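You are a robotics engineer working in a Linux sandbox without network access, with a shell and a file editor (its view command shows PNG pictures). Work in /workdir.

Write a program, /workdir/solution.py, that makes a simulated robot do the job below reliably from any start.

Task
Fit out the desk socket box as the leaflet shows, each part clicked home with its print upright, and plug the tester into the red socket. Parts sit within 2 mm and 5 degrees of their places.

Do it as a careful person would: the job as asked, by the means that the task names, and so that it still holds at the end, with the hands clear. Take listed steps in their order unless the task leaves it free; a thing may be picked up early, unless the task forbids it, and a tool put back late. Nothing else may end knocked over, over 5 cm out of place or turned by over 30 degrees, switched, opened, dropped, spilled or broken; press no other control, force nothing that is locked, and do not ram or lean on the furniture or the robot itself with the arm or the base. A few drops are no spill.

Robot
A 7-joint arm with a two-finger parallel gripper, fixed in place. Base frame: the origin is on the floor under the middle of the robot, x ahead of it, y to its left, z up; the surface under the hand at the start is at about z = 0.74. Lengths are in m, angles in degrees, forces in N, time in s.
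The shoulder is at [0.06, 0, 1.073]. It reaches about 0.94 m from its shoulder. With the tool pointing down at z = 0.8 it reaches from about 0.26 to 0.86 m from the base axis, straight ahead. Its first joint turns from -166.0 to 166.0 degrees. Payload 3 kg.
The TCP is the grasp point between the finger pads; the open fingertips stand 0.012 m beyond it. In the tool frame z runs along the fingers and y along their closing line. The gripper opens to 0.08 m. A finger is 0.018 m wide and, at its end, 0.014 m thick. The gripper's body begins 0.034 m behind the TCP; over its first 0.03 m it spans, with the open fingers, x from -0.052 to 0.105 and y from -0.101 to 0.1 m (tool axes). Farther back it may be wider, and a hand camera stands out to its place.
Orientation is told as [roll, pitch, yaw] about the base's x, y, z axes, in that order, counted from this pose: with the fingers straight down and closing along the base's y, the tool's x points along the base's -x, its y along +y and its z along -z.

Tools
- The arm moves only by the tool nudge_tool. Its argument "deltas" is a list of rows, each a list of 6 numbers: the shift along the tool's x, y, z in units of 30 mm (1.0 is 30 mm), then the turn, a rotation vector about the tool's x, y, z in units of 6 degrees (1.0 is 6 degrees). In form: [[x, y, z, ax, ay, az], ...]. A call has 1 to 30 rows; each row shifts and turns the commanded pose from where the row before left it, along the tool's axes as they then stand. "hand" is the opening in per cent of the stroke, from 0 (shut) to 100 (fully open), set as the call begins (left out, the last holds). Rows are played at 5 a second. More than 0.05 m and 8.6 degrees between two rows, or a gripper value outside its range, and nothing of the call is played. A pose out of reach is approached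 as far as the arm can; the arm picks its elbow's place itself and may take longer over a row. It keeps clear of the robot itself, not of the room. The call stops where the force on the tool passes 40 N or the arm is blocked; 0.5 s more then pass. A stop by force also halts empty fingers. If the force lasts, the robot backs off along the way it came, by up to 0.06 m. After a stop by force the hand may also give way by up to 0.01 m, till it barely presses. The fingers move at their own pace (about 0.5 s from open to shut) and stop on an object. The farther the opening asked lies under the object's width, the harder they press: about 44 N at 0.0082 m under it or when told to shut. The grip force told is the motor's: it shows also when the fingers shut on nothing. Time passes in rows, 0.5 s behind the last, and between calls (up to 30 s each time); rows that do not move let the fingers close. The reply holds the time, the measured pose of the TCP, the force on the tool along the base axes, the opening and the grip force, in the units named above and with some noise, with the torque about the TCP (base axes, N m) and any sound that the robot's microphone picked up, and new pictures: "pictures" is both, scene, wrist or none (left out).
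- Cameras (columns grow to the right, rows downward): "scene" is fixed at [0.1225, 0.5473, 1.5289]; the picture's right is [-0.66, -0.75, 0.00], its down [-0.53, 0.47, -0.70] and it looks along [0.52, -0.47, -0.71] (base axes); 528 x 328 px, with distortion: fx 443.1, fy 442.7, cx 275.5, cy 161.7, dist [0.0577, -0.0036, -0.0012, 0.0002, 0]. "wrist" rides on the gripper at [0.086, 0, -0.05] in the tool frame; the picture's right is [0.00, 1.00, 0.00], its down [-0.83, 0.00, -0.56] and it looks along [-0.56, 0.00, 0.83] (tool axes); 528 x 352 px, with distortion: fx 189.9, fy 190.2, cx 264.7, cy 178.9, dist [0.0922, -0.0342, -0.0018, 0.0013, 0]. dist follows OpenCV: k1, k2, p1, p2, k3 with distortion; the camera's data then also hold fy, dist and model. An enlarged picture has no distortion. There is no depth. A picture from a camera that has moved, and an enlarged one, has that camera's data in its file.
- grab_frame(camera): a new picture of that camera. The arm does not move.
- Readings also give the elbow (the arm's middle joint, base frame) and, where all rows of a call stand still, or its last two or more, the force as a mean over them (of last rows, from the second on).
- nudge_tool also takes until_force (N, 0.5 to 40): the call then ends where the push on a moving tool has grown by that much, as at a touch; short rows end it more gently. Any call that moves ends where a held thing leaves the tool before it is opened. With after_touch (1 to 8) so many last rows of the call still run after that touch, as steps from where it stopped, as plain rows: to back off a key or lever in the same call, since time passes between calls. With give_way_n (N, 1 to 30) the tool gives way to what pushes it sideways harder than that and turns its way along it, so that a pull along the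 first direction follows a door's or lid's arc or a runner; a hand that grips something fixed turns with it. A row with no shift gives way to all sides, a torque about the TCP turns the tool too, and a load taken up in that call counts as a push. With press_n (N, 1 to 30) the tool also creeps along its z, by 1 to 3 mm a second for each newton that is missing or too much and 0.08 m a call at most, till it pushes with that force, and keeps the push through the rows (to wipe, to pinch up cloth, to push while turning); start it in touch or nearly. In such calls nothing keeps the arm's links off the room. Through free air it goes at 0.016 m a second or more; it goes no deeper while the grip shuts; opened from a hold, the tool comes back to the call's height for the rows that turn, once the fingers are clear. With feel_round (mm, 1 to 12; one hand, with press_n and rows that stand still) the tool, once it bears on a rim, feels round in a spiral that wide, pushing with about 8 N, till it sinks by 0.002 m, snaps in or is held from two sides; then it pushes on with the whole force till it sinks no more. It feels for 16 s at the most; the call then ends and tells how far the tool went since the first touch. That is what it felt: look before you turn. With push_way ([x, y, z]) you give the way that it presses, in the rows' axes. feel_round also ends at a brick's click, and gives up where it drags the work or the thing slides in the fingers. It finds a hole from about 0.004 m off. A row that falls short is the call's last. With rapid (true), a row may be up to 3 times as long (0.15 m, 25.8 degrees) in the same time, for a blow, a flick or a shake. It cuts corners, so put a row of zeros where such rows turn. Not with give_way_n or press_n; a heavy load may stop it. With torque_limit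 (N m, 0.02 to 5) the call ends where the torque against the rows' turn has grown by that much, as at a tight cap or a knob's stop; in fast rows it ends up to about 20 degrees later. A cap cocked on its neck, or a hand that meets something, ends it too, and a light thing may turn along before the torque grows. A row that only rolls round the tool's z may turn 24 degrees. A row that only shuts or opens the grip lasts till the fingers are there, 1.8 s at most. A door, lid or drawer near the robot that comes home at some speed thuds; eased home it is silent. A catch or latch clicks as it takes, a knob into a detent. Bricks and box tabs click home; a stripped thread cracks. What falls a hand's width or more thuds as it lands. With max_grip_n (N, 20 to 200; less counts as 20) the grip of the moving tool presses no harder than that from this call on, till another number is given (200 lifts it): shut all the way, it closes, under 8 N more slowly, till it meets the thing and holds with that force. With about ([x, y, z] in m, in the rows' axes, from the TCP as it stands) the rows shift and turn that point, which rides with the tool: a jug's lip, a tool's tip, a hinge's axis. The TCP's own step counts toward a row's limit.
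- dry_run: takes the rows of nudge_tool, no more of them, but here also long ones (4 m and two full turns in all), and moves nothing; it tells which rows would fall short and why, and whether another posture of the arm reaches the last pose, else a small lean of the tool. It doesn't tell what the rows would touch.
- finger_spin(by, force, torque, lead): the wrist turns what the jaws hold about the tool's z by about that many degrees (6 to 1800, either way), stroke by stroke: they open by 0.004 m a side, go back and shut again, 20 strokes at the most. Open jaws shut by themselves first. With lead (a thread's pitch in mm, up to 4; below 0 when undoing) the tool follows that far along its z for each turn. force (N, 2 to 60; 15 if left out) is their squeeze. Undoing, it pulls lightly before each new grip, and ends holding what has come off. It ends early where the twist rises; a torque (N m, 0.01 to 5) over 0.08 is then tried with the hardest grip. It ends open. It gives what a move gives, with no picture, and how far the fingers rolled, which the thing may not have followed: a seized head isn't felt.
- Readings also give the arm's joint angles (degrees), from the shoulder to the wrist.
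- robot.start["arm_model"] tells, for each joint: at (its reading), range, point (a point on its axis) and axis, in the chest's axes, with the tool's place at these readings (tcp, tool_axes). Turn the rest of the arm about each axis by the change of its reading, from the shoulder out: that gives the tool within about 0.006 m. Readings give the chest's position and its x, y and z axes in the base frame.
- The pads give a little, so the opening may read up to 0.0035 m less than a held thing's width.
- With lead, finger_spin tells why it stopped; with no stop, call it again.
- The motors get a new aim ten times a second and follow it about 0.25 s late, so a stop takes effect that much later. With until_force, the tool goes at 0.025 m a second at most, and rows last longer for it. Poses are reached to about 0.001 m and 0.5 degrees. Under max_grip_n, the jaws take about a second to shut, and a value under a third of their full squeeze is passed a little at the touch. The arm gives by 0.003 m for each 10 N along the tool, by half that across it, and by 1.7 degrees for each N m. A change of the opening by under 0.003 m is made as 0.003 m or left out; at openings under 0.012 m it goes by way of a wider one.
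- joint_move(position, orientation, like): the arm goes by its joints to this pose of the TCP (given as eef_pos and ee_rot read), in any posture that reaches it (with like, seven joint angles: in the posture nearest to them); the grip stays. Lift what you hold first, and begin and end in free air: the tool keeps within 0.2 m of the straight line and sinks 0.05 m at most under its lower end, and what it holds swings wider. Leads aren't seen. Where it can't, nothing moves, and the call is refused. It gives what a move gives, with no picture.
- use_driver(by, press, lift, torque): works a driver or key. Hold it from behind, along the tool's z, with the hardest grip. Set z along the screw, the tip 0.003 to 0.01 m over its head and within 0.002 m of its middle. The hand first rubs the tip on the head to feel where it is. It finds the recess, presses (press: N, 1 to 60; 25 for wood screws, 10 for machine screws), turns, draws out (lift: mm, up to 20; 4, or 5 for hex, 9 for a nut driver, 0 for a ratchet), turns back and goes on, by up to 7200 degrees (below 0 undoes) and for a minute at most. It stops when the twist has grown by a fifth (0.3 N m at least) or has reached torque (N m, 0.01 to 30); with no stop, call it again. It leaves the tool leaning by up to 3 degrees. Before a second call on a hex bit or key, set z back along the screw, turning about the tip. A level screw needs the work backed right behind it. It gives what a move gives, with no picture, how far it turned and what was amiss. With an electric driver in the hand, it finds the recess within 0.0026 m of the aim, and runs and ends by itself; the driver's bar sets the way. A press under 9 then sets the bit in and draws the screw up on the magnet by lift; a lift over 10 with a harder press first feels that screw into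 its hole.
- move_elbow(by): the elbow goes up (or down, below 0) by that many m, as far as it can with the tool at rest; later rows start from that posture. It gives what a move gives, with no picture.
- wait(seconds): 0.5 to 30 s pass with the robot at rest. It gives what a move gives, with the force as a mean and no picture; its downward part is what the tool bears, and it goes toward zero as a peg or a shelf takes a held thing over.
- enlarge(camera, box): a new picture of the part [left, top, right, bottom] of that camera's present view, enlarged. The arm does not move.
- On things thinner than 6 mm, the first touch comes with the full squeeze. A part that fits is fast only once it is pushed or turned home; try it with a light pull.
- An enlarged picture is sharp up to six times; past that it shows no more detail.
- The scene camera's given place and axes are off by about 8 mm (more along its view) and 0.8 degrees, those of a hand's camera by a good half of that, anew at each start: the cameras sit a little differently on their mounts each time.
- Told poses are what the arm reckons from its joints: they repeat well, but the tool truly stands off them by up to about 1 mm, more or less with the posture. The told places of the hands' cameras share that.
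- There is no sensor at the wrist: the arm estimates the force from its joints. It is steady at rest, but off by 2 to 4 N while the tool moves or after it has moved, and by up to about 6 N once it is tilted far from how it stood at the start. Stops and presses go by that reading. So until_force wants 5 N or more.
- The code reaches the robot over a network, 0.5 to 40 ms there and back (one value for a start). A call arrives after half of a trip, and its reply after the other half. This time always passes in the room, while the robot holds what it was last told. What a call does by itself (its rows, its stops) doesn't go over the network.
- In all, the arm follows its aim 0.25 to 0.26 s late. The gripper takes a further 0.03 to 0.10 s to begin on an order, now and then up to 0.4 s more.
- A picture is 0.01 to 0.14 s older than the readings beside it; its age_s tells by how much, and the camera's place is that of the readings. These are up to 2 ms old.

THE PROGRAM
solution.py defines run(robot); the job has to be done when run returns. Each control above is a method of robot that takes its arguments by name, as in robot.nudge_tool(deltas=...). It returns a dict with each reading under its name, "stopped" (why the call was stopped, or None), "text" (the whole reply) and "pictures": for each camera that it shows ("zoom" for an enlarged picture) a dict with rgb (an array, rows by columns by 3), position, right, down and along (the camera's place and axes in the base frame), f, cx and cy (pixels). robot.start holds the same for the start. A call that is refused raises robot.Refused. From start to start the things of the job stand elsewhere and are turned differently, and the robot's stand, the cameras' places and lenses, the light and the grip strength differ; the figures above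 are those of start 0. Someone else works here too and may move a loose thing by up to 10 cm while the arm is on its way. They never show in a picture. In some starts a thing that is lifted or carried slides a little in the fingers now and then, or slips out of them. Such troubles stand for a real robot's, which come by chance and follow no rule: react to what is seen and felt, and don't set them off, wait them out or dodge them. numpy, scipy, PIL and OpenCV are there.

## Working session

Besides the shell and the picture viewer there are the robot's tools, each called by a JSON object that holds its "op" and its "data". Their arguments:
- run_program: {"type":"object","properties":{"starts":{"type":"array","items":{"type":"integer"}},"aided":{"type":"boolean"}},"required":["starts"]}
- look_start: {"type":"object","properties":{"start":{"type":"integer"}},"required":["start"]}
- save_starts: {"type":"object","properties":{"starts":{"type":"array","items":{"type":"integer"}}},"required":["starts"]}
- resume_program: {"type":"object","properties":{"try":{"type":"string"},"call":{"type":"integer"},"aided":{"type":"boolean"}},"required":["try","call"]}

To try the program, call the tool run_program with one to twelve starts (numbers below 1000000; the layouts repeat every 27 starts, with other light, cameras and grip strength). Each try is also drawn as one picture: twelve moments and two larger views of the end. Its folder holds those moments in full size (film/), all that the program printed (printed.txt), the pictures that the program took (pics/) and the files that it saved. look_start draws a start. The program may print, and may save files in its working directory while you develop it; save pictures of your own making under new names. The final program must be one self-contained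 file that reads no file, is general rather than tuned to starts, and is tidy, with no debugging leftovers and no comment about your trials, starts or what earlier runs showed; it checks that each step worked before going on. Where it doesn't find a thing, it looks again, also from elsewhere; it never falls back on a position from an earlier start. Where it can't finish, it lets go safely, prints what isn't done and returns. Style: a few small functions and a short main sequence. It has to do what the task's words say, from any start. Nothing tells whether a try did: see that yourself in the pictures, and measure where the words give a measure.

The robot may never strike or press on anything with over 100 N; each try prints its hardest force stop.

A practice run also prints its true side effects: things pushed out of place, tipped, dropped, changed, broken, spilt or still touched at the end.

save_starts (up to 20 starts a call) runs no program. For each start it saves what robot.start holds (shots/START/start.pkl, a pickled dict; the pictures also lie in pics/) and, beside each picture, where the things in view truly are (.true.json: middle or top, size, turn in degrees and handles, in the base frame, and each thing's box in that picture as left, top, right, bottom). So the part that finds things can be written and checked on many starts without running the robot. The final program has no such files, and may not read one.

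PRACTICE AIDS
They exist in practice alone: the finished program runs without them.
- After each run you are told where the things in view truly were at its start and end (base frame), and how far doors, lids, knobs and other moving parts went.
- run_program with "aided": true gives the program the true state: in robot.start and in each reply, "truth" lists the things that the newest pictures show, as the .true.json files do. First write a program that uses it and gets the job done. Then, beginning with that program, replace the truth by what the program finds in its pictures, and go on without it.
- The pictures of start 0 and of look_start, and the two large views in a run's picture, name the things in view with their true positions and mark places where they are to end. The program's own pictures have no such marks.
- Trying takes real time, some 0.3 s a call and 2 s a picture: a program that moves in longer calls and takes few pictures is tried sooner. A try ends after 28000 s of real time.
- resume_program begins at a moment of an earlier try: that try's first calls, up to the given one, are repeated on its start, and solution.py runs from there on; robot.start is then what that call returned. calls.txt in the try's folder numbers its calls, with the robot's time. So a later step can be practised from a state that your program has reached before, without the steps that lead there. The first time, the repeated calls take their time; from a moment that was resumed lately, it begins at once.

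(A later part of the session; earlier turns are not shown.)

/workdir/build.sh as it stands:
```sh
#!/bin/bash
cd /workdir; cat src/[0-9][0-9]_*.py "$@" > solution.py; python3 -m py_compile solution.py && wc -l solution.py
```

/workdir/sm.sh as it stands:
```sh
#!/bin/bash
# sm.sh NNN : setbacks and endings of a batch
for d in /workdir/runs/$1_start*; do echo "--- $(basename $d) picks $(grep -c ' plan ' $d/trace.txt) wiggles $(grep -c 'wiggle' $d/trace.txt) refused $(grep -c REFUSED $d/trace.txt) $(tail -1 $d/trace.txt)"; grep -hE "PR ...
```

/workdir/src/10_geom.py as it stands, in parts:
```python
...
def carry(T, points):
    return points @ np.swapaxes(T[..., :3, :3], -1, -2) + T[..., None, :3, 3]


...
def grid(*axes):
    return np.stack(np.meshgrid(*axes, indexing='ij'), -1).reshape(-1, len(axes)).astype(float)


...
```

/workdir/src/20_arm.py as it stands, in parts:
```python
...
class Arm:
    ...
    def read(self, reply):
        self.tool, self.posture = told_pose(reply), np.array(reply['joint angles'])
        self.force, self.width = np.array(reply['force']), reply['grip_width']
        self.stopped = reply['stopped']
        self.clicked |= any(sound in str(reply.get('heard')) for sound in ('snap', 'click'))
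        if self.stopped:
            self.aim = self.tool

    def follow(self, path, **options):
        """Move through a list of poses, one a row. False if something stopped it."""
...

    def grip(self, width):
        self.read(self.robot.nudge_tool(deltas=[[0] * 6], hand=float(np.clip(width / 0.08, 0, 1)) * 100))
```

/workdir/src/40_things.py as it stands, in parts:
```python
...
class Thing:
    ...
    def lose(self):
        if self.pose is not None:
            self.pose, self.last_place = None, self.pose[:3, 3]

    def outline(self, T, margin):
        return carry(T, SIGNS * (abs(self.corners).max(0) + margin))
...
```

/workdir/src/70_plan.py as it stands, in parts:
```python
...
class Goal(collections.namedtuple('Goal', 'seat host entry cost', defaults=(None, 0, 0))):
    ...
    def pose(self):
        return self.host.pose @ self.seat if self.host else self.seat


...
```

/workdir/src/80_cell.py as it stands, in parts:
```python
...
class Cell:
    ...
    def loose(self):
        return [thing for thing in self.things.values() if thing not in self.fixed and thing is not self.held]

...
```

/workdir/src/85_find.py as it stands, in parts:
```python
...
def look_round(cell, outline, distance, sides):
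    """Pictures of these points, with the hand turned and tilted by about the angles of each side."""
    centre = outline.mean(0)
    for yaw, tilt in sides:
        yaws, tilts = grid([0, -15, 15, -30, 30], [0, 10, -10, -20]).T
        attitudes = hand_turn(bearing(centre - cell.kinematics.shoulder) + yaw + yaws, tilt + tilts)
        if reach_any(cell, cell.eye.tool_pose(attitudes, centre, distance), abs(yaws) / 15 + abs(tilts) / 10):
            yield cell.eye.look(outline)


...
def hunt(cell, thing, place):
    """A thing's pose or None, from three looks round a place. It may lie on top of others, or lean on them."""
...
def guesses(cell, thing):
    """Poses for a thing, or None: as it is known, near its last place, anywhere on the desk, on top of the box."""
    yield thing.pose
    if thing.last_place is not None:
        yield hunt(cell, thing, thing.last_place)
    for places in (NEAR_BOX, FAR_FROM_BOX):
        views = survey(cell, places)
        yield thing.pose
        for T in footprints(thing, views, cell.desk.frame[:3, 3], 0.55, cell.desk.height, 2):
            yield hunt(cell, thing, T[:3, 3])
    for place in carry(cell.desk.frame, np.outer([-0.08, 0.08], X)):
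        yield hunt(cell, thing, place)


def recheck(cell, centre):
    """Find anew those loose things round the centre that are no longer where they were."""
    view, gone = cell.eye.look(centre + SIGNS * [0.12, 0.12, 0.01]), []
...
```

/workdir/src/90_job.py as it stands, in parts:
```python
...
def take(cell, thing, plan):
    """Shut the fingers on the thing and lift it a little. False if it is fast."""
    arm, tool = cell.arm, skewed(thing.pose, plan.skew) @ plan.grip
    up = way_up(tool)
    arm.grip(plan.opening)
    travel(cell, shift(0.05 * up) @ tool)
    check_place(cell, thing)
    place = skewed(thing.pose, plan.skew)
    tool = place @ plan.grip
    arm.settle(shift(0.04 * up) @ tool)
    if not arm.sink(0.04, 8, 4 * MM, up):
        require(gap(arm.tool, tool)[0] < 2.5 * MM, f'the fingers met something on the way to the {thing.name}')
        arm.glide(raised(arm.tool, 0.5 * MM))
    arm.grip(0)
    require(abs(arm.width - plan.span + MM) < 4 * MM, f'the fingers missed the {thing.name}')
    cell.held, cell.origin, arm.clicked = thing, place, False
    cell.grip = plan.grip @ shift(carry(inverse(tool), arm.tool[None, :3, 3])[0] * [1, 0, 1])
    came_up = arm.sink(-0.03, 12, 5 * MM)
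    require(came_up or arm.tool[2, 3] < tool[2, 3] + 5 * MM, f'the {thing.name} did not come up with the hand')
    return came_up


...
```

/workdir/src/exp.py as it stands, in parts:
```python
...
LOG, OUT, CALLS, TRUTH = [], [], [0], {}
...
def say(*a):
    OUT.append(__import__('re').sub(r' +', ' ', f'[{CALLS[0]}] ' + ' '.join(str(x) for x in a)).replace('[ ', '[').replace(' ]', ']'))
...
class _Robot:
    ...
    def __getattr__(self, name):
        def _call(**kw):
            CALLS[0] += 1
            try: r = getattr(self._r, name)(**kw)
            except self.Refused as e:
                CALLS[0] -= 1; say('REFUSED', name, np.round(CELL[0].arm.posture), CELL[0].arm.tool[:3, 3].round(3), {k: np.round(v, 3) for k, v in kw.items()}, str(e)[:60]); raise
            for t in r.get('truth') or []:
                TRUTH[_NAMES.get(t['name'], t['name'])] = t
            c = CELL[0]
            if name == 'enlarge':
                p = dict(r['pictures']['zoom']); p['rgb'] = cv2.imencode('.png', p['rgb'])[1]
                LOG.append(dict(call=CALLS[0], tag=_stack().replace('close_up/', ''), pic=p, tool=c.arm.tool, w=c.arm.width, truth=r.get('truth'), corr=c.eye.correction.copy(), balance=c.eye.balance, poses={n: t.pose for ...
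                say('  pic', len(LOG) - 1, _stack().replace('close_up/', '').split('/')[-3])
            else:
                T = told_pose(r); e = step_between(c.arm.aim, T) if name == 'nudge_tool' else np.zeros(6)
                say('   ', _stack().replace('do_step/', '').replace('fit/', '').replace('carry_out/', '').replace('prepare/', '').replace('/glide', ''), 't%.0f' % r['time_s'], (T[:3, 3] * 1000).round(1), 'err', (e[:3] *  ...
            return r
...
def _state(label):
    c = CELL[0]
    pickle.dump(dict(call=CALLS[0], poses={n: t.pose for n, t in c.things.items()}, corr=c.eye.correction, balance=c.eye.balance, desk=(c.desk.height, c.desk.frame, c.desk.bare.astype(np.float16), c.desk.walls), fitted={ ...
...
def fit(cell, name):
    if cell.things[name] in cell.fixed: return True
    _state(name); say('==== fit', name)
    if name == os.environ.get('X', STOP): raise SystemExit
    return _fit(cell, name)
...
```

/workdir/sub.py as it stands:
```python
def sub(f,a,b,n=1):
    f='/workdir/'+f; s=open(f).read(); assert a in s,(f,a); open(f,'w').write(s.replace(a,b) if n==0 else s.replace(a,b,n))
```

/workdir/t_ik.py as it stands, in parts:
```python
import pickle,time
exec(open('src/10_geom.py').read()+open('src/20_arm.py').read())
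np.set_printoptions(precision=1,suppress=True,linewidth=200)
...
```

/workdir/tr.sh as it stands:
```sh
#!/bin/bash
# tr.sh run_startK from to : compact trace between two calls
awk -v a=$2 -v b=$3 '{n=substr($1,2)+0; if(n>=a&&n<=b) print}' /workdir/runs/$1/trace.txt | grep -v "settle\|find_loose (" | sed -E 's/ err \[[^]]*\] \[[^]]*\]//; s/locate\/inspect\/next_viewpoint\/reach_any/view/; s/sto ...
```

{"op": "run_program", "data": {"starts": [27,28,29,31,32,33,34,35,41,42,44,45], "aided": true}}

```text
start 27: the program ran to its end; ended at 869 s after 645 calls; force stops 0; side effects: none; picture: runs/021_start27/film.png
truly, at the start (base frame, m): white socket module middle [0.642, 0.388, 0.761], turned 168.0 degrees; red socket module middle [0.471, 0.251, 0.761], turned 83.0 degrees; switch module middle [0.739, 0.266, 0.751], turned 31.0 degrees; charger module middle [0.577, 0.148, 0.751], turned 102.0 degrees; data module middle [0.836, 0.106, 0.761], turned -99.0 degrees; yellow network jack middle [0.548, -0.067, 0.747], turned 144.0 degrees; blue network jack middle [0.487, 0.112, 0.747], turned -164.0 degrees; socket box bezel middle [0.844, 0.3, 0.746], turned 92.0 degrees; socket tester middle [0.731, -0.123, 0.757], turned -131.0 degrees
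truly, at the end (base frame, m): white socket module middle [0.665, 0.198, 0.773], turned -90.0 degrees; red socket module middle [0.665, 0.145, 0.773], turned 90.0 degrees; switch module middle [0.665, 0.24, 0.774], turned -90.0 degrees; charger module middle [0.665, 0.103, 0.773], turned -90.0 degrees; data module middle [0.665, 0.062, 0.773], turned -90.0 degrees; yellow network jack middle [0.668, 0.073, 0.791], turned -90.0 degrees; blue network jack middle [0.668, 0.05, 0.791], turned -90.0 degrees; socket box bezel middle [0.665, 0.145, 0.786], turned -90.0 degrees; socket tester middle [0.665, 0.145, 0.803], turned -90.0 degrees; leaflet middle [0.994, 0.194, 0.873], turned -89.0 degrees

start 28: the program ran to its end; ended at 1017 s after 730 calls; force stops 0; side effects: none; picture: runs/021_start28/film.png
truly, at the start (base frame, m): white socket module middle [0.796, 0.469, 0.761], turned -17.0 degrees; red socket module middle [0.584, 0.38, 0.761], turned 132.0 degrees; switch module middle [0.7, 0.362, 0.751], turned -131.0 degrees; charger module middle [0.5, 0.249, 0.751], turned 5.0 degrees; data module middle [0.421, -0.01, 0.761], turned 105.0 degrees; yellow network jack middle [0.468, -0.106, 0.747], turned 41.0 degrees; blue network jack middle [0.607, -0.123, 0.747], turned 143.0 degrees; socket box bezel middle [0.823, 0.219, 0.746], turned 87.0 degrees; socket tester middle [0.695, -0.106, 0.757], turned 130.0 degrees
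truly, at the end (base frame, m): white socket module middle [0.665, 0.198, 0.773], turned -90.0 degrees; red socket module middle [0.665, 0.145, 0.773], turned -90.0 degrees; switch module middle [0.665, 0.24, 0.774], turned -90.0 degrees; charger module middle [0.665, 0.103, 0.773], turned -90.0 degrees; data module middle [0.665, 0.061, 0.773], turned -90.0 degrees; yellow network jack middle [0.668, 0.073, 0.791], turned -90.0 degrees; blue network jack middle [0.668, 0.05, 0.791], turned -90.0 degrees; socket box bezel middle [0.665, 0.145, 0.786], turned -90.0 degrees; socket tester middle [0.665, 0.145, 0.803], turned -90.0 degrees; leaflet middle [0.998, 0.221, 0.873], turned -88.0 degrees

start 29: the program ran to its end; ended at 856 s after 462 calls; force stops 0; side effects: none; picture: runs/021_start29/film.png
truly, at the start (base frame, m): white socket module middle [0.87, 0.31, 0.761], turned 172.0 degrees; red socket module middle [0.536, 0.191, 0.761], turned -126.0 degrees; switch module middle [0.507, 0.285, 0.751], turned -9.0 degrees; charger module middle [0.397, 0.267, 0.751], turned -25.0 degrees; data module middle [0.5, 0.061, 0.761], turned -145.0 degrees; yellow network jack middle [0.605, -0.131, 0.747], turned -127.0 degrees; blue network jack middle [0.716, -0.257, 0.747], turned 15.0 degrees; socket box bezel middle [0.758, 0.249, 0.746], turned -95.0 degrees; socket tester middle [0.789, -0.209, 0.757], turned 0.0 degrees
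truly, at the end (base frame, m): white socket module middle [0.803, 0.281, 0.769], turned 68.0 degrees; red socket module middle [0.665, 0.045, 0.773], turned 90.0 degrees; switch module middle [0.665, 0.14, 0.774], turned -90.0 degrees; charger module middle [0.665, 0.003, 0.773], turned -90.0 degrees; data module middle [0.665, -0.038, 0.773], turned -90.0 degrees; yellow network jack middle [0.605, -0.131, 0.747], turned -127.0 degrees; blue network jack middle [0.716, -0.257, 0.747], turned 15.0 degrees; socket box bezel middle [0.758, 0.249, 0.746], turned -95.0 degrees; socket tester middle [0.789, -0.209, 0.757], turned 0.0 degrees; leaflet middle [1.01, 0.059, 0.873], turned -91.0 degrees

start 31: the program ran to its end; ended at 763 s after 569 calls; force stops 0; side effects: none; picture: runs/021_start31/film.png
truly, at the start (base frame, m): white socket module middle [0.247, 0.456, 0.761], turned 13.0 degrees; red socket module middle [0.187, 0.673, 0.761], turned -29.0 degrees; switch module middle [0.358, 0.531, 0.751], turned 141.0 degrees; charger module middle [0.474, 0.63, 0.751], turned 136.0 degrees; data module middle [0.495, 0.186, 0.761], turned -38.0 degrees; yellow network jack middle [0.592, 0.427, 0.747], turned 138.0 degrees; blue network jack middle [0.473, 0.448, 0.747], turned -56.0 degrees; socket box bezel middle [0.313, 0.81, 0.746], turned -21.0 degrees; socket tester middle [0.39, 0.393, 0.757], turned -175.0 degrees
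truly, at the end (base frame, m): white socket module middle [0.401, 0.61, 0.773], turned 135.0 degrees; red socket module middle [0.438, 0.573, 0.773], turned -45.0 degrees; switch module middle [0.371, 0.64, 0.774], turned -45.0 degrees; charger module middle [0.468, 0.543, 0.773], turned -45.0 degrees; data module middle [0.498, 0.514, 0.773], turned -45.0 degrees; yellow network jack middle [0.492, 0.524, 0.791], turned -45.0 degrees; blue network jack middle [0.508, 0.508, 0.791], turned -45.0 degrees; socket box bezel middle [0.438, 0.573, 0.786], turned -45.0 degrees; socket tester middle [0.438, 0.573, 0.803], turned -45.0 degrees; leaflet middle [0.653, 0.809, 0.873], turned -52.0 degrees

start 32: the program ran to its end; ended at 972 s after 652 calls; force stops 1, the hardest at 40 N; side effects: none; picture: runs/021_start32/film.png
truly, at the start (base frame, m): white socket module middle [0.477, 0.341, 0.761], turned -177.0 degrees; red socket module middle [0.353, 0.733, 0.761], turned -78.0 degrees; switch module middle [0.702, 0.461, 0.751], turned -63.0 degrees; charger module middle [0.242, 0.615, 0.751], turned -115.0 degrees; data module middle [0.761, 0.268, 0.761], turned -167.0 degrees; yellow network jack middle [0.609, 0.546, 0.747], turned -17.0 degrees; blue network jack middle [0.734, 0.358, 0.747], turned -10.0 degrees; socket box bezel middle [0.451, 0.591, 0.746], turned -112.0 degrees; socket tester middle [0.574, 0.263, 0.757], turned 3.0 degrees
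truly, at the end (base frame, m): white socket module middle [0.542, 0.469, 0.773], turned 135.0 degrees; red socket module middle [0.58, 0.431, 0.773], turned 135.0 degrees; switch module middle [0.513, 0.499, 0.774], turned -45.0 degrees; charger module middle [0.609, 0.402, 0.773], turned -45.0 degrees; data module middle [0.639, 0.372, 0.773], turned -45.0 degrees; yellow network jack middle [0.633, 0.382, 0.791], turned -45.0 degrees; blue network jack middle [0.649, 0.366, 0.791], turned -45.0 degrees; socket box bezel middle [0.58, 0.431, 0.786], turned -45.0 degrees; socket tester middle [0.736, 0.149, 0.774], turned 135.0 degrees; leaflet middle [0.756, 0.716, 0.873], turned -45.0 degrees

start 33: the program ran to its end; ended at 688 s after 514 calls; force stops 2, the hardest at 43 N; side effects: none; picture: runs/021_start33/film.png
truly, at the start (base frame, m): white socket module middle [0.12, 0.834, 0.761], turned 40.0 degrees; red socket module middle [0.048, 0.738, 0.761], turned 177.0 degrees; switch module middle [0.241, 0.734, 0.751], turned 95.0 degrees; charger module middle [0.289, 0.567, 0.751], turned -178.0 degrees; data module middle [0.562, 0.46, 0.761], turned -95.0 degrees; yellow network jack middle [0.242, 0.814, 0.747], turned -24.0 degrees; blue network jack middle [0.504, 0.574, 0.747], turned 22.0 degrees; socket box bezel middle [-0.094, 0.598, 0.746], turned -164.0 degrees; socket tester middle [0.307, 0.487, 0.757], turned 133.0 degrees
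truly, at the end (base frame, m): white socket module middle [0.202, 0.665, 0.773], turned 0.0 degrees; red socket module middle [0.255, 0.665, 0.773], turned 180.0 degrees; switch module middle [0.16, 0.665, 0.774], turned 0.0 degrees; charger module middle [0.297, 0.665, 0.773], turned 0.0 degrees; data module middle [0.339, 0.665, 0.773], turned 0.0 degrees; yellow network jack middle [0.328, 0.668, 0.791], turned 0.0 degrees; blue network jack middle [0.35, 0.668, 0.791], turned 0.0 degrees; socket box bezel middle [0.255, 0.665, 0.786], turned 0.0 degrees; socket tester middle [0.255, 0.665, 0.803], turned 0.0 degrees; leaflet middle [0.213, 0.995, 0.873], turned 4.0 degrees

start 34: the program ran to its end; ended at 747 s after 542 calls; force stops 0; side effects: none; picture: runs/021_start34/film.png
truly, at the start (base frame, m): white socket module middle [0.427, 0.415, 0.761], turned 55.0 degrees; red socket module middle [0.664, 0.32, 0.761], turned 29.0 degrees; switch module middle [0.562, 0.267, 0.751], turned -179.0 degrees; charger module middle [0.728, 0.418, 0.751], turned -165.0 degrees; data module middle [0.678, -0.36, 0.761], turned -32.0 degrees; yellow network jack middle [0.643, -0.116, 0.747], turned -176.0 degrees; blue network jack middle [0.818, 0.01, 0.747], turned -115.0 degrees; socket box bezel middle [0.752, 0.22, 0.746], turned -86.0 degrees; socket tester middle [0.528, 0.093, 0.757], turned 154.0 degrees
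truly, at the end (base frame, m): white socket module middle [0.665, 0.148, 0.773], turned 90.0 degrees; red socket module middle [0.665, 0.095, 0.773], turned -90.0 degrees; switch module middle [0.665, 0.19, 0.774], turned -90.0 degrees; charger module middle [0.665, 0.053, 0.773], turned -90.0 degrees; data module middle [0.665, 0.012, 0.773], turned -90.0 degrees; yellow network jack middle [0.668, 0.023, 0.791], turned -90.0 degrees; blue network jack middle [0.668, 0.0, 0.791], turned -90.0 degrees; socket box bezel middle [0.665, 0.095, 0.786], turned -90.0 degrees; socket tester middle [0.665, 0.095, 0.803], turned -90.0 degrees; leaflet middle [0.999, 0.193, 0.873], turned -90.0 degrees

start 35: the program ran to its end; ended at 668 s after 502 calls; force stops 0; side effects: none; picture: runs/021_start35/film.png
truly, at the start (base frame, m): white socket module middle [0.501, 0.273, 0.761], turned -152.0 degrees; red socket module middle [0.596, 0.438, 0.761], turned 168.0 degrees; switch module middle [0.628, 0.284, 0.751], turned 26.0 degrees; charger module middle [0.734, 0.176, 0.751], turned -12.0 degrees; data module middle [0.635, -0.116, 0.761], turned -125.0 degrees; yellow network jack middle [0.478, -0.098, 0.747], turned 36.0 degrees; blue network jack middle [0.826, 0.183, 0.747], turned 144.0 degrees; socket box bezel middle [0.479, 0.095, 0.746], turned 147.0 degrees; socket tester middle [0.742, -0.15, 0.757], turned 154.0 degrees
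truly, at the end (base frame, m): white socket module middle [0.665, 0.148, 0.773], turned -90.0 degrees; red socket module middle [0.665, 0.095, 0.773], turned 90.0 degrees; switch module middle [0.665, 0.19, 0.774], turned -90.0 degrees; charger module middle [0.665, 0.053, 0.773], turned -90.0 degrees; data module middle [0.665, 0.011, 0.773], turned -90.0 degrees; yellow network jack middle [0.668, 0.023, 0.791], turned -90.0 degrees; blue network jack middle [0.668, 0.0, 0.791], turned -90.0 degrees; socket box bezel middle [0.665, 0.095, 0.786], turned -90.0 degrees; socket tester middle [0.665, 0.095, 0.803], turned -90.0 degrees; leaflet middle [0.991, 0.165, 0.873], turned -94.0 degrees

start 41: the program ran to its end; ended at 724 s after 532 calls; force stops 1, the hardest at 42 N; side effects: none; picture: runs/021_start41/film.png
truly, at the start (base frame, m): white socket module middle [0.342, 0.522, 0.761], turned -166.0 degrees; red socket module middle [0.394, 0.585, 0.761], turned -120.0 degrees; switch module middle [0.283, 0.749, 0.751], turned 111.0 degrees; charger module middle [0.293, 0.636, 0.751], turned -124.0 degrees; data module middle [0.421, 0.366, 0.761], turned 100.0 degrees; yellow network jack middle [0.367, 0.421, 0.747], turned 142.0 degrees; blue network jack middle [0.6, 0.42, 0.747], turned 66.0 degrees; socket box bezel middle [0.551, 0.714, 0.746], turned -45.0 degrees; socket tester middle [0.671, 0.516, 0.757], turned -157.0 degrees
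truly, at the end (base frame, m): white socket module middle [0.436, 0.646, 0.773], turned -45.0 degrees; red socket module middle [0.474, 0.608, 0.773], turned 135.0 degrees; switch module middle [0.407, 0.675, 0.774], turned -45.0 degrees; charger module middle [0.503, 0.579, 0.773], turned -45.0 degrees; data module middle [0.533, 0.549, 0.773], turned -45.0 degrees; yellow network jack middle [0.527, 0.559, 0.791], turned -45.0 degrees; blue network jack middle [0.543, 0.543, 0.791], turned -45.0 degrees; socket box bezel middle [0.474, 0.608, 0.786], turned -45.0 degrees; socket tester middle [0.474, 0.608, 0.803], turned -45.0 degrees; leaflet middle [0.616, 0.881, 0.873], turned -44.0 degrees

start 42: the program ran to its end; ended at 857 s after 621 calls; force stops 0; side effects: none; picture: runs/021_start42/film.png
truly, at the start (base frame, m): white socket module middle [0.475, 0.332, 0.761], turned 151.0 degrees; red socket module middle [0.521, 0.22, 0.761], turned -3.0 degrees; switch module middle [0.778, 0.081, 0.751], turned 18.0 degrees; charger module middle [0.769, 0.228, 0.751], turned -163.0 degrees; data module middle [0.425, -0.078, 0.761], turned 164.0 degrees; yellow network jack middle [0.622, 0.256, 0.747], turned 143.0 degrees; blue network jack middle [0.751, -0.09, 0.747], turned 115.0 degrees; socket box bezel middle [0.732, 0.428, 0.746], turned 89.0 degrees; socket tester middle [0.541, 0.086, 0.757], turned 4.0 degrees
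truly, at the end (base frame, m): white socket module middle [0.665, 0.148, 0.773], turned -90.0 degrees; red socket module middle [0.665, 0.095, 0.773], turned 90.0 degrees; switch module middle [0.665, 0.19, 0.774], turned -90.0 degrees; charger module middle [0.665, 0.053, 0.773], turned -90.0 degrees; data module middle [0.665, 0.012, 0.773], turned -90.0 degrees; yellow network jack middle [0.668, 0.023, 0.791], turned -90.0 degrees; blue network jack middle [0.668, 0.0, 0.791], turned -90.0 degrees; socket box bezel middle [0.665, 0.095, 0.786], turned -90.0 degrees; socket tester middle [0.665, 0.095, 0.803], turned -90.0 degrees; leaflet middle [0.991, 0.127, 0.873], turned -89.0 degrees

start 44: the program ran to its end; ended at 767 s after 566 calls; force stops 1, the hardest at 43 N; side effects: none; picture: runs/021_start44/film.png
truly, at the start (base frame, m): white socket module middle [0.275, 0.54, 0.761], turned -128.0 degrees; red socket module middle [0.335, 0.497, 0.761], turned 60.0 degrees; switch module middle [0.575, 0.603, 0.751], turned 73.0 degrees; charger module middle [0.215, 0.673, 0.751], turned 130.0 degrees; data module middle [0.712, 0.446, 0.761], turned 108.0 degrees; yellow network jack middle [0.35, 0.368, 0.747], turned 0.0 degrees; blue network jack middle [0.441, 0.47, 0.747], turned -29.0 degrees; socket box bezel middle [0.403, 0.767, 0.746], turned 153.0 degrees; socket tester middle [0.631, 0.384, 0.757], turned -69.0 degrees
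truly, at the end (base frame, m): white socket module middle [0.436, 0.575, 0.773], turned -45.0 degrees; red socket module middle [0.474, 0.537, 0.773], turned -45.0 degrees; switch module middle [0.407, 0.605, 0.774], turned -45.0 degrees; charger module middle [0.503, 0.508, 0.773], turned -45.0 degrees; data module middle [0.533, 0.478, 0.773], turned -45.0 degrees; yellow network jack middle [0.527, 0.488, 0.791], turned -45.0 degrees; blue network jack middle [0.543, 0.472, 0.791], turned -45.0 degrees; socket box bezel middle [0.474, 0.537, 0.786], turned -45.0 degrees; socket tester middle [0.474, 0.537, 0.803], turned -45.0 degrees; leaflet middle [0.68, 0.802, 0.873], turned -43.0 degrees

start 45: the program ran to its end; ended at 674 s after 482 calls; force stops 0; side effects: none; picture: runs/021_start45/film.png
truly, at the start (base frame, m): white socket module middle [0.153, 0.482, 0.761], turned 169.0 degrees; red socket module middle [0.274, 0.767, 0.761], turned -8.0 degrees; switch module middle [0.282, 0.619, 0.751], turned -71.0 degrees; charger module middle [0.462, 0.427, 0.751], turned -61.0 degrees; data module middle [0.357, 0.377, 0.761], turned 113.0 degrees; yellow network jack middle [0.505, 0.28, 0.747], turned -169.0 degrees; blue network jack middle [0.635, 0.123, 0.747], turned 146.0 degrees; socket box bezel middle [0.502, 0.626, 0.746], turned -23.0 degrees; socket tester middle [0.744, 0.328, 0.757], turned -112.0 degrees
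truly, at the end (base frame, m): white socket module middle [0.472, 0.54, 0.773], turned -45.0 degrees; red socket module middle [0.509, 0.502, 0.773], turned 135.0 degrees; switch module middle [0.442, 0.569, 0.774], turned -45.0 degrees; charger module middle [0.539, 0.472, 0.773], turned -45.0 degrees; data module middle [0.568, 0.443, 0.773], turned -45.0 degrees; yellow network jack middle [0.562, 0.453, 0.791], turned -45.0 degrees; blue network jack middle [0.578, 0.437, 0.791], turned -45.0 degrees; socket box bezel middle [0.509, 0.502, 0.786], turned -45.0 degrees; socket tester middle [0.509, 0.502, 0.803], turned -45.0 degrees; leaflet middle [0.625, 0.823, 0.873], turned -40.0 degrees
```

```bash
cd /workdir; ./sm.sh 021 14
```

```text
--- 021_start27 picks 21 wiggles 3 refused 8 [637] real 732 cpu 72
[68] white did not come up with hand. [157] held thing left tool [184] held thing left tool [211] there is no clear way for arm. [531] bezel did not come up with hand. [637] All parts are home, and tester is plugged in. 
--- 021_start28 picks 24 wiggles 3 refused 2 [728] real 872 cpu 98
[63] held thing left tool [185] held thing left tool [628] held thing left tool [728] All parts are home, and tester is plugged in. 
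--- 021_start29 picks 8 wiggles 1 refused 1 [461] real 783 cpu 188
[61] held thing left tool [94] white is no longer where it was. [103] white is no longer where it was. [115] white is not to be seen. [127] data is not where it was. [302] white is not where it seemed to be. [345] white is not where it seemed to be. [345] white is not to be seen. [364] white is not where it seemed to be. [378] white is not where it seemed to be. [384] white is not where it seemed to be. [396] white is not to be seen. [404] white is not where it seemed to be. [414] white is not where it seemed to be. 
--- 021_start31 picks 19 wiggles 0 refused 0 [569] real 666 cpu 74
[438] held thing left tool [569] All parts are home, and tester is plugged in. 
--- 021_start32 picks 17 wiggles 4 refused 0 [652] real 826 cpu 97
[507] tester is not in fingers as it was taken. [543] tester is not to be seen. [578] tester is not to be seen. [613] tester is not to be seen. [648] tester is not to be seen. [651] a step of leaflet cannot be finished. [652] Not fitted: tester. 
--- 021_start33 picks 17 wiggles 1 refused 2 [512] real 645 cpu 58
[512] All parts are home, and tester is plugged in. 
--- 021_start34 picks 18 wiggles 2 refused 0 [542] real 660 cpu 59
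[542] All parts are home, and tester is plugged in. 
--- 021_start35 picks 16 wiggles 2 refused 1 [501] real 615 cpu 57
[501] All parts are home, and tester is plugged in. 
--- 021_start41 picks 17 wiggles 2 refused 0 [532] real 656 cpu 63
[235] switch did not click. [532] All parts are home, and tester is plugged in. 
--- 021_start42 picks 21 wiggles 3 refused 0 [621] real 747 cpu 74
[100] held thing left tool [128] held thing left tool [271] switch is not where it was. [293] held thing left tool [621] All parts are home, and tester is plugged in. 
--- 021_start44 picks 19 wiggles 0 refused 0 [566] real 671 cpu 70
[355] held thing left tool [566] All parts are home, and tester is plugged in. 
--- 021_start45 picks 16 wiggles 1 refused 0 [482] real 608 cpu 59
[482] All parts are home, and tester is plugged in. 
```

```bash
cd /workdir; ./tr.sh 021_start29 44 116 170 | grep -vE "swing|straight" | cut -c1-170 | head -70; echo ......;  ./tr.sh 021_start29 290 350 170 | grep -E "tumbled|hunt |PRINT|inspect "
```

```text
[44] push_home/let_go/grip t86 [664.2 44.8 795.6] F [0.4 -1.2 1.9] w54.5 
[45] push_home/let_go/follow t88 [664.1 44.9 835.3] F [0.1 -1.6 0.6] w54.5 
[46] pic 14 check_home
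[46] measure red: d[-0.5 -1.5 0.2] tilt 0.6/0 yaw -89.6/90.0 z 0.773 q0.93 moved [-0. 0.1 -0.2]
[46] ==== fit white
[49] pic 15 recheck
[50] pic 16 inspect
[50] inspect white: d[-0.5 -1.5 0.5] tilt 0.1/0 yaw -8.1/172.0 z 0.761 q0.89
[50] plan white socket cost 1.4 grip [0. 0. 18.] span 45 skew 0 tilts 30 30 goal [0.384 0.481 0.761]
[51] take/grip t96 [830.4 280.7 880.6] F [0. -1.9 -0.2] w62.7 
[54] pic 17 check_place
[54] measure white: d[-0.4 -1.7 0.5] tilt 0.3/0 yaw -8.2/172.0 z 0.761 q0.88 moved [0.1 -0.1 -0.]
[57] take/sink/follow t104 [869.8 308.4 779.6] F [0. 0.7 0.4] w62.7 
[58] take/grip t106 [869.8 308.4 779.7] F [0.3 -0.1 -0.3] w44.9 
[59] take/sink/follow t108 [870.2 308.3 809.4] F [0. -0.7 -1.3] w44.9 
[60] REFUSED joint_move [22. 66. 1. 52. -26. 38. -132.] [0.87 0.308 0.863] {'position': array([0.384, 0.481, 0.864]), 'orientation': array([0., 30., 0.]), 'like': array([
[61] PRINT Setback: the arm was stopped: the held thing left the tool; the commanded pose is now the measured one.
[62] recover/grip t111 [870.8 308. 898.9] F [-0.7 -1.4 -0.1] w0.0 
[63] recover/let_go/follow t111 [870.7 308. 898.8] F [-0.7 -1.5 -0.1] w0.0 
[64] recover/let_go/grip t112 [870.7 308. 898.8] F [-0.6 -1.5 0.] w9.9 
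[65] recover/let_go/follow t114 [871. 307.6 938.7] F [1. -0.3 -1.] w9.9 
[67] pic 18 look_round
[67] hunt white:None
[69] pic 19 survey
[71] pic 20 survey
[73] pic 21 survey
[73] find_loose white:None
[75] pic 22 look_round
[75] hunt white:None
[77] pic 23 look_round
[77] hunt white:None
[79] pic 24 survey
[81] pic 25 survey
[83] pic 26 survey
[85] pic 27 survey
[85] find_loose white:None
[87] pic 28 look_round
[89] pic 29 look_round
[91] pic 30 look_round
[91] tumbled white: d[-474.1 377.1 64.8] tilt 143.9/160 yaw 66.3/68.0 z 0.769 q0.55
[91] hunt white: d[-474.1 377.1 64.8] tilt 143.9/160 yaw 66.3/68.0 z 0.769
[94] pic 31 recheck
[94] find_loose white:None
[94] PRINT Setback: the white socket is no longer where it was.
[96] pic 32 look_round
[98] pic 33 look_round
[100] pic 34 look_round
[100] tumbled white: d[-475.2 372.1 74.1] tilt 97.6/160 yaw -123.4/68.0 z 0.769 q0.56
[100] hunt white: d[-475.2 372.1 74.1] tilt 97.6/160 yaw -123.4/68.0 z 0.769
[103] pic 35 recheck
[103] find_loose white:None
[103] PRINT Setback: the white socket is no longer where it was.
[105] pic 36 look_round
[107] pic 37 look_round
[109] pic 38 look_round
[109] tumbled white: d[-140.9 -296.7 36.9] tilt 138.9/160 yaw 179.9/68.0 z 0.769 q0.47
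[109] hunt white:None
[111] pic 39 look_round
[113] pic 40 look_round
[115] pic 41 look_round
[115] tumbled white: d[-137.6 -180.3 27.6] tilt 149.7/160 yaw -81.1/68.0 z 0.769 q0.48
[115] hunt white:None
[115] PRINT Setback: the white socket is not to be seen.
[116] recover/let_go/follow t229 [682.2 27.5 979.5] F [1.2 -2.3 2.] w9.9 
......
[294] tumbled white: d[-323.8 375.7 44.2] tilt 133.3/160 yaw 159.4/68.0 z 0.769 q0.46
[294] hunt white:None
[302] hunt white: d[265.3 -7.6 -6.7] tilt 90.0/160 yaw 29.2/68.0 z 0.769
[302] PRINT Setback: the white socket is not where it seemed to be.
[304] hunt white:None
[318] tumbled white: d[-718. 358.2 3.2] tilt 163.2/160 yaw 114.9/68.0 z 0.769 q0.34
[318] hunt white:None
[324] tumbled white: d[-521.3 370. 59.3] tilt 128.7/160 yaw 153.4/68.0 z 0.769 q0.44
[324] hunt white:None
[330] tumbled white: d[-139.9 -182.5 21.6] tilt 145.0/160 yaw 5.2/68.0 z 0.769 q0.47
[330] hunt white:None
[336] tumbled white: d[-134.3 -184.4 29.5] tilt 144.1/160 yaw 90.4/68.0 z 0.769 q0.51
[336] hunt white: d[-134.3 -184.4 29.5] tilt 144.1/160 yaw 90.4/68.0 z 0.769
[341] tumbled white: d[-144.2 -187.6 20.4] tilt 128.4/160 yaw -99.4/68.0 z 0.769 q0.46
[343] tumbled white: d[-144.3 -184.7 31.6] tilt 177.5/160 yaw 90.6/68.0 z 0.769 q0.49
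[345] tumbled white: d[-144.1 -182.9 30.4] tilt 163.5/160 yaw -90.1/68.0 z 0.769 q0.47
[345] PRINT Setback: the white socket is not where it seemed to be.
[345] PRINT Setback: the white socket is not to be seen.
```

```bash
cd /workdir; ./tr.sh 021_start32 455 545 170 | grep -vE "swing|straight" | cut -c1-170 | head -80
```

```text
[455] push_home/let_go/follow t638 [572. 439.1 798.4] F [-0.8 0.1 3.9] w57.1 
[456] push_home/let_go/grip t639 [571.9 439. 798.2] F [-0.3 0.4 2.2] w67.2 
[457] push_home/let_go/follow t641 [572. 438.7 839.1] F [-1.1 0.6 -1.6] w67.2 
[458] pic 88 check_home
[458] measure bezel: d[-0.3 1. -1.] tilt 0.1/0 yaw -45.0/-45.0 z 0.786 q0.79 moved [0.4 -0.5 -0.1]
[458] ==== fit tester
[460] pic 89 recheck
[461] pic 90 inspect
[461] inspect tester: d[-0.1 1. -0.4] tilt 90.1/90 yaw 3.4/3.0 z 0.757 q0.80
[461] plan tester cost 1.5 grip [0. 14. 4.5] span 38 skew 0 tilts -30 60 goal [0.735 0.151 0.784]
[464] pic 91 check_place
[464] measure block:[735.1 149.7 751.5] q0.95 moved [0.4 -0.9 -1.1]
[465] take/grip t650 [724.1 141. 819.] F [0. -2.8 0.7] w56.3 
[469] pic 92 check_place
[474] take/sink/follow t662 [574.3 250.6 770.2] F [-0.3 -2.1 1.1] w56.3 
[475] take/grip t663 [574.5 250.3 770.2] F [-0.2 -1.4 -0.1] w38.1 
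[476] take/sink/follow t665 [575. 250.8 800.5] F [-1.8 -2.2 -2.6] w38.1 
[480] pic 93 check_hold
[480] check_hold tester: d[-0.6 1.3 -0.8] tilt 1.0/1 yaw 134.8/135.0 z 0.806 grip [-1.3 13.5 3.3] q0.64
[481] pic 94 check_place
[486] set_down/line_up/sink/follow t679 [725.8 139.3 798.7] F [0.5 -3.3 1.9] w38.1 
[487] set_down/sink/follow t682 [726. 139.4 786.9] F [-1.3 -2.5 1.8] w38.1 the force on the tool changed by as much 
[488] set_down/let_go/follow t683 [726. 139.4 786.9] F [-1.3 -2.8 1.5] w38.1 
[489] set_down/let_go/grip t684 [726. 139.4 786.9] F [-1.2 -2.7 1.1] w47.9 
[490] set_down/let_go/follow t685 [725.9 139.5 827.1] F [0.3 -3. -1.9] w47.9 
[493] pic 95 recheck
[494] pic 96 inspect
[494] inspect tester: d[0.1 1.1 -0.1] tilt 0.3/0 yaw 135.5/135.0 z 0.774 q0.76
[494] plan tester cost 0.0 grip [0. 0. 13.5] span 34 skew 0 tilts -0 0 goal [0.579 0.432 0.811]
[496] pic 97 check_place
[496] measure red: d[-0.5 1.5 -0.5] tilt 0.0/0 yaw -45.0/135.0 z 0.773 q0.92 moved [0.1 0.2 0.4]
[497] take/grip t694 [579.5 432.4 856.4] F [-0.3 -0.3 -0.6] w52.1 
[499] pic 98 check_place
[501] take/sink/follow t702 [735.1 150.3 796.8] F [-0.9 0.2 0.9] w52.1 
[502] take/grip t703 [734.7 149.8 796.8] F [-2.5 -1.9 0.1] w33.3 the force on the tool passed its limit at 
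[503] take/sink/follow t705 [734.7 150. 826.4] F [0.2 0.1 -1.4] w35.3 
[507] pic 99 check_hold
[507] PRINT Setback: the tester is not in the fingers as it was taken.
[508] recover/grip t713 [579.4 432.7 856.1] F [-0.8 -0.8 1.7] w0.0 
[509] recover/let_go/follow t714 [579.4 432.7 856.1] F [-0.7 -0.8 1.6] w0.0 
[510] recover/let_go/grip t715 [579.4 432.7 856.1] F [-0.7 -1. 1.7] w10.1 
[511] recover/let_go/follow t716 [579.1 432.7 895.8] F [0.3 0. -1.9] w10.1 
[513] pic 100 look_round
[515] pic 101 look_round
[517] pic 102 look_round
[517] tumbled tester:None q0.00
[517] hunt tester:None
[519] pic 103 survey
[521] pic 104 survey
[523] pic 105 survey
[523] find_loose tester:None
[525] pic 106 survey
[527] pic 107 survey
[529] pic 108 survey
[531] pic 109 survey
[531] find_loose tester:None
[533] pic 110 look_round
[535] pic 111 look_round
[537] pic 112 look_round
[537] tumbled tester:None q0.00
[537] hunt tester:None
[539] pic 113 look_round
[541] pic 114 look_round
[543] pic 115 look_round
[543] tumbled tester: d[-26.9 34.4 42.4] tilt 144.9/0 yaw -43.9/135.0 z 0.774 q0.48
[543] hunt tester:None
[543] PRINT Setback: the tester is not to be seen.
[544] recover/let_go/follow t777 [609.4 436.1 978.2] F [-0.5 -0.2 0.] w10.1 
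[545] recover/let_go/grip t778 [609.4 436.1 978.2] F [-0.3 -0.2 -0.1] w19.9 
```

```bash
cd /workdir; grep -h "passed its limit" runs/0{19,20,21}_start*/trace.txt | sed -E 's/ err \[[^]]*\] \[[^]]*\]//' | cut -c1-130; echo; grep -h REFUSED runs/021_start*/trace.txt | sed -E "s/array//g; s/'//g" | cut -c1-250 | head -16; echo; ./tr.sh 021_start41 222 256 150 | grep -vE "swing|straight"
```

```text
[347] push_home/sink/follow t508 [665.2 58.4 797.5] F [-4.7 1.1 4.] w44.2 snap stopped in row 14: the force on the tool passed its
[842] push_home/sink/follow t1209 [665.7 93.9 798.1] F [0.1 2.7 0.7] w57.0 stopped in row 10: the force on the tool passed its lim
[878] line_up/line_up/settle/follow t1248 [665.2 84.9 816.3] F [0.9 -1.3 -3.5] w57.4 stopped in row 2: the force on the tool passe
[964] push_home/sink/follow t1351 [665.7 95.5 792.2] F [-3.4 -0.5 -0.4] w57.4 stopped in row 11: the force on the tool passed its 
[828] push_home/sink/follow t1172 [664.8 -6.7 791.3] F [-10. -0.2 4.1] w57.8 stopped in row 13: the force on the tool passed its l
[502] take/grip t703 [734.7 149.8 796.8] F [-2.5 -1.9 0.1] w33.3 stopped in row 1: the force on the tool passed its limit at 
[47] push_home/sink/follow t79 [254.8 665.9 794.9] F [0.6 -1.6 3.3] w44.6 snap stopped in row 14: the force on the tool passed its
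[496] take/grip t663 [564.8 575.4 798.1] F [2.1 1. -3.2] w33.3 stopped in row 1: the force on the tool passed its limit at 
[265] push_home/sink/follow t364 [406.2 675.6 797.] F [-3.9 -1.9 2.8] w44.1 snap stopped in row 16: the force on the tool passed i
[250] push_home/sink/follow t348 [405.9 605.1 795.2] F [-4.1 -6.1 6.3] w44.0 snap stopped in row 15: the force on the tool passed 

[210] REFUSED joint_move [64. 22. -24. 132. 125. -21. -71.] [0.496 0.167 0.881] {position: ([0.57 , -0.176, 0.885]), orientation: ([-0.011, 60. , -119.681]), like: ([-24.278, 24.376, -11.443, 122.969, 71.738, 71.512, 34.5])} it found no way there; no
[211] REFUSED joint_move [55. 14. -17. 129. 132. -28. -82.] [0.496 0.167 0.931] {position: ([0.57 , -0.176, 0.935]), orientation: ([-0.011, 60. , -119.681]), like: ([-34.925, 17.644, -0.453, 124.454, 66.597, 70.086, 40.5])} it found no way there; not
[211] REFUSED joint_move [55. 14. -17. 129. 132. -28. -82.] [0.496 0.167 0.931] {position: ([0.56 , -0.005, 0.989]), orientation: ([0. , 0. , -68.061]), like: ([1.154, -2.073, -1.762, 133.988, -0.104, 48.07 , 67.5])} it found no way there; nothing mo
[211] REFUSED joint_move [55. 14. -17. 129. 132. -28. -82.] [0.496 0.167 0.931] {position: ([0.56 , -0.005, 0.989]), orientation: ([0. , 0. , -68.061]), like: ([1.154, -2.073, -1.762, 133.988, -0.104, 48.07 , 67.5])} it found no way there; nothing mo
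[211] REFUSED joint_move [55. 14. -17. 129. 132. -28. -82.] [0.496 0.167 0.931] {position: ([0.56 , -0.005, 0.989]), orientation: ([0. , 0. , -68.061]), like: ([1.154, -2.073, -1.762, 133.988, -0.104, 48.07 , 67.5])} it found no way there; nothing mo
[211] REFUSED joint_move [55. 14. -17. 129. 132. -28. -82.] [0.496 0.167 0.931] {position: ([0.527, 0.178, 0.989]), orientation: ([0. , 0. , -16.485]), like: ([25.102, -2.089, -4.208, 134.002, -0.214, 48.062, 37.5])} it found no way there; nothing mo
[211] REFUSED joint_move [55. 14. -17. 129. 132. -28. -82.] [0.496 0.167 0.931] {position: ([0.527, 0.178, 0.989]), orientation: ([0. , 0. , -16.485]), like: ([25.102, -2.089, -4.208, 134.002, -0.214, 48.062, 37.5])} it found no way there; nothing mo
[211] REFUSED joint_move [55. 14. -17. 129. 132. -28. -82.] [0.496 0.167 0.931] {position: ([0.527, 0.178, 0.989]), orientation: ([0. , 0. , -16.485]), like: ([25.102, -2.089, -4.208, 134.002, -0.214, 48.062, 37.5])} it found no way there; nothing mo
[386] REFUSED joint_move [-72. 11. 54. 153. 74. 18. -131.] [0.46 -0.112 0.841] {position: ([0.574, -0.175, 0.848]), orientation: ([0.384, 60.027, -89.663]), like: ([-36.185, 38.896, 2.466, 103.027, 45.028, 83.797, 31.5])} it found no way there; nothi
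[387] REFUSED joint_move [-72. -0. 55. 154. 73. 27. -124.] [0.461 -0.112 0.875] {position: ([0.574, -0.175, 0.883]), orientation: ([0.384, 60.027, -89.663]), like: ([-29.45 , 35.099, -5.538, 103.662, 48.268, 88.553, 31.5])} it found no way there; not
[60] REFUSED joint_move [22. 66. 1. 52. -26. 38. -132.] [0.87 0.308 0.863] {position: ([0.384, 0.481, 0.864]), orientation: ([0., 30., 0.]), like: ([51.874, 32.029, -2.514, 103.773, 25.813, 67.085, 34.5])} it found no way there; nothing moved
[318] REFUSED joint_move [45. 25. 6. 125. 96. 2. -105.] [0.473 0.396 0.842] {position: ([0.571, 0.569, 0.849]), orientation: ([0.007, 60.003, -59.402]), like: ([30.228, 57.879, 10.588, 72.438, 60.893, 62.382, 58.5])} it found no way there; nothing mo
[319] REFUSED joint_move [46. 20. 5. 130. 80. 3. -89.] [0.473 0.396 0.876] {position: ([0.571, 0.569, 0.884]), orientation: ([0.007, 60.003, -59.402]), like: ([37.647, 53.571, -0.965, 73.815, 69.23 , 68.07 , 58.5])} it found no way there; nothing mov
[277] REFUSED joint_move [-10. 8. -11. 152. 102. 38. 29.] [0.472 -0.101 0.843] {position: ([0.575, -0.224, 0.859]), orientation: ([-0.003, -45.012, 89.687]), like: ([-33.787, 34.237, -0.839, 104.045, 37.785, 74.957, -145.5])} it found no way there; n

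[223] pic 47 check_hold
[223] check_hold switch: d[-0.1 1.2 -0.6] tilt 0.1/0 yaw -45.3/-45.0 z 0.814 grip [0.7 -0.3 21.9] q0.82
[228] line_up/sink/follow t312 [406.8 675.8 816.7] F [-0.6 1.1 2.] w44.1 
[229] push_home/sink/follow t318 [406.5 676.1 796.3] F [-6.6 -9.6 22.8] w44.1 
[230] push_home/follow t318 [406.5 676.1 796.7] F [-0.8 -0.8 -0.2] w44.1 
[231] push_home/sink/follow t322 [406.4 676.2 796.4] F [-2.5 -2.4 4.] w44.1 the force on the tool changed by as much 
[232] push_home/follow t322 [406.4 676.2 796.4] F [-2.5 -2.6 4.1] w44.1 
[233] push_home/let_go/follow t323 [406.4 676.2 796.4] F [-2.4 -2.5 4.2] w44.1 
[234] push_home/let_go/grip t325 [406.4 676.1 796.4] F [-0.6 1.9 0.4] w54.2 
[235] push_home/let_go/follow t326 [406.5 676.4 834.4] F [-0.3 1.7 -0.7] w54.2 
[235] PRINT Setback: the switch did not click.
[236] recover/let_go/follow t327 [406.7 676.4 833.] F [-0.2 1.8 -0.1] w54.2 
[237] recover/let_go/grip t328 [406.7 676.4 833.1] F [-0.1 1.7 -0.1] w64.0 
[238] recover/let_go/follow t329 [406.5 676.1 873.4] F [-0.8 0.1 -0.3] w64.0 
[240] pic 48 recheck
[241] pic 49 inspect
[241] inspect switch: d[-0.5 1.1 -0.7] tilt 0.1/0 yaw -45.0/-45.0 z 0.775 q0.78
[241] plan switch cost 1.3 grip [0. 0. 24.] span 45 skew 0 tilts 0 0 goal [0.406 0.676 0.773]
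[243] pic 50 check_place
[243] measure box:[474.1 608.6 759.9] q0.79 moved [0.6 -0.6 -0.]
[244] take/grip t337 [406. 676.9 837.2] F [-1.2 0.5 0.6] w64.0 
[246] pic 51 check_place
[246] measure switch: d[-0.4 0.5 -0.8] tilt 0.1/0 yaw -45.0/-45.0 z 0.775 q0.80 moved [0.1 -0.6 -0.1]
[251] take/sink/follow t344 [406.7 676.9 798.4] F [-2.1 1.9 1.2] w64.0 
[252] take/grip t345 [406.4 676.1 798.5] F [-2.3 -0.7 1.2] w44.1 
[253] take/sink/follow t347 [406.3 676. 828.3] F [-0.9 1.8 -2.1] w44.1 
```

```bash
cd /workdir; python3 - <<'EOF'
from sub import sub
sub('src/20_arm.py', '''    def grip(self, width):
        self.read(self.robot.nudge_tool(deltas=[[0] * 6], hand=float(np.clip(width / 0.08, 0, 1)) * 100))
''', '''    def grip(self, width):
        """Open the fingers or shut them, gently. A jolt halts them, and then they are told again."""
        for _ in range(3):
            if self.follow([self.aim], hand=float(np.clip(width / 0.08, 0, 1)) * 100, max_grip_n=100):
                break
''')
sub('src/85_find.py', "grid([0, -15, 15, -30, 30], [0, 10, -10, -20]).T", "grid([0, -15, 15, -30, 30, -50, 50, -70, 70], [0, 10, -10, -20, 25]).T")
sub('src/85_find.py', '''    """Poses for a thing, or None: as it is known, near its last place, anywhere on the desk, on top of the box."""
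    yield thing.pose
    if thing.last_place is not None:
        yield hunt(cell, thing, thing.last_place)
''', '''    """Poses for a thing, or None: as it is known, near its last places, anywhere on the desk, on top of others."""
    yield thing.pose
    for place in thing.trail[:-3:-1]:
        yield hunt(cell, thing, place)
''')
sub('src/85_find.py', '''    for place in carry(cell.desk.frame, np.outer([-0.08, 0.08], X)):
        yield hunt(cell, thing, place)
''', '''    for place in carry(cell.desk.frame, np.outer([-0.08, 0.08], X)):
        yield hunt(cell, thing, place)
    for other in cell.loose():
        if other.pose is not None and other.half.max() > 0.025:
            yield hunt(cell, thing, other.pose[:3, 3])
''')
sub('src/exp.py', "'w%.1f' % (r['grip_width'] * 1000),", "'w%.1f/%.0f' % (r['grip_width'] * 1000, r['finger_force']),")
sub('src/exp.py', "    _state(name); say(", "    _state(name if not os.path.exists(f'state_{name}.pkl') else f'{name}{CALLS[0]}'); say(")
EOF
grep -n "last_place\|lose()" src/[0-9]*.py; grep -n "==== fit tester" runs/021_start33/trace.txt; grep -n "==== fit white" runs/021_start29/trace.txt
```

```text
src/40_things.py:67:        self.pose, self.last_place, self.fitted = None, None, []
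src/40_things.py:108:            self.pose, self.last_place = None, self.pose[:3, 3]
src/85_find.py:63:        thing.lose()
src/85_find.py:171:            thing.lose()
src/90_job.py:31:            thing.lose()
src/90_job.py:151:                cell.held.lose()
553:[449] ==== fit tester
57:[46] ==== fit white
368:[290] ==== fit white
448:[348] ==== fit white
518:[399] ==== fit white
```

```bash
cd /workdir; python3 - <<'EOF'
from sub import sub
sub('src/85_find.py', '''    for other in cell.loose():
        if other.pose is not None and other.half.max() > 0.025:
            yield hunt(cell, thing, other.pose[:3, 3])
''', '')
sub('src/85_find.py', "anywhere on the desk, on top of others.", "anywhere on the desk, on top of the box.")
sub('src/40_things.py', "self.pose, self.last_place, self.fitted = None, None, []", "self.pose, self.trail, self.fitted = None, [], []")
sub('src/40_things.py', '''        if self.pose is not None:
            self.pose, self.last_place = None, self.pose[:3, 3]
''', '''        if self.pose is not None:
            self.trail.append(self.pose[:3, 3])
        self.pose = None
''')
sub('src/90_job.py', '''    cell.held, cell.origin, arm.clicked = thing, place, False
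''', '''    cell.held, cell.origin, arm.clicked = thing, place, False
    thing.trail.append(place[:3, 3])
''')
EOF
for k in "inspect" "check_hold" "measure"; do echo $k; grep -hE "^\[[0-9]+\] $k [a-z]+:" runs/0{19,21}_start*/trace.txt | sed -E "s/^\[[0-9]+\] $k ([a-z]+):.* q([0-9.]+).*/\2 \1/" | sort -n | head -14 | tr '\n' ' '; echo; done; cp runs/021_start33/state_tester.pkl resume.pkl; ./build.sh src/exp.py
```

```text
inspect
0.72 blue 0.72 yellow 0.72 yellow 0.73 switch 0.74 blue 0.74 blue 0.74 blue 0.74 tester 0.74 tester 0.74 tester 0.74 tester 0.74 tester 0.75 blue 0.75 switch 
check_hold
0.53 yellow 0.54 tester 0.54 tester 0.54 yellow 0.54 yellow 0.55 yellow 0.57 yellow 0.57 yellow 0.58 yellow 0.60 yellow 0.60 yellow 0.61 bezel 0.61 tester 0.62 bezel 
measure
0.00 blue 0.23 data 0.39 switch 0.58 box 0.58 box 0.58 box 0.60 blue 0.60 box 0.60 box 0.60 box 0.60 box 0.60 switch 0.61 box 0.61 box 
1774 solution.py
```

{"op": "resume_program", "data": {"try": "021_start33", "call": 449, "aided": true}}

```text
start 33: the program ran to its end; ended at 689 s after 63 calls; force stops 1, the hardest at 43 N; side effects: none; picture: runs/022_start33/film.png
truly, at the start (base frame, m): white socket module middle [0.12, 0.834, 0.761], turned 40.0 degrees; red socket module middle [0.048, 0.738, 0.761], turned 177.0 degrees; switch module middle [0.241, 0.734, 0.751], turned 95.0 degrees; charger module middle [0.289, 0.567, 0.751], turned -178.0 degrees; data module middle [0.562, 0.46, 0.761], turned -95.0 degrees; yellow network jack middle [0.242, 0.814, 0.747], turned -24.0 degrees; blue network jack middle [0.504, 0.574, 0.747], turned 22.0 degrees; socket box bezel middle [-0.094, 0.598, 0.746], turned -164.0 degrees; socket tester middle [0.307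, 0.487, 0.757], turned 133.0 degrees
truly, at the end (base frame, m): white socket module middle [0.202, 0.665, 0.773], turned 0.0 degrees; red socket module middle [0.255, 0.665, 0.773], turned 180.0 degrees; switch module middle [0.16, 0.665, 0.774], turned 0.0 degrees; charger module middle [0.297, 0.665, 0.773], turned 0.0 degrees; data module middle [0.339, 0.665, 0.773], turned 0.0 degrees; yellow network jack middle [0.328, 0.668, 0.791], turned 0.0 degrees; blue network jack middle [0.35, 0.668, 0.791], turned 0.0 degrees; socket box bezel middle [0.255, 0.665, 0.786], turned 0.0 degrees; socket tester middle [0.256, 0.665, 0.803], turned 0.0 degrees; leaflet middle [0.213, 0.995, 0.873], turned 4.0 degrees
```

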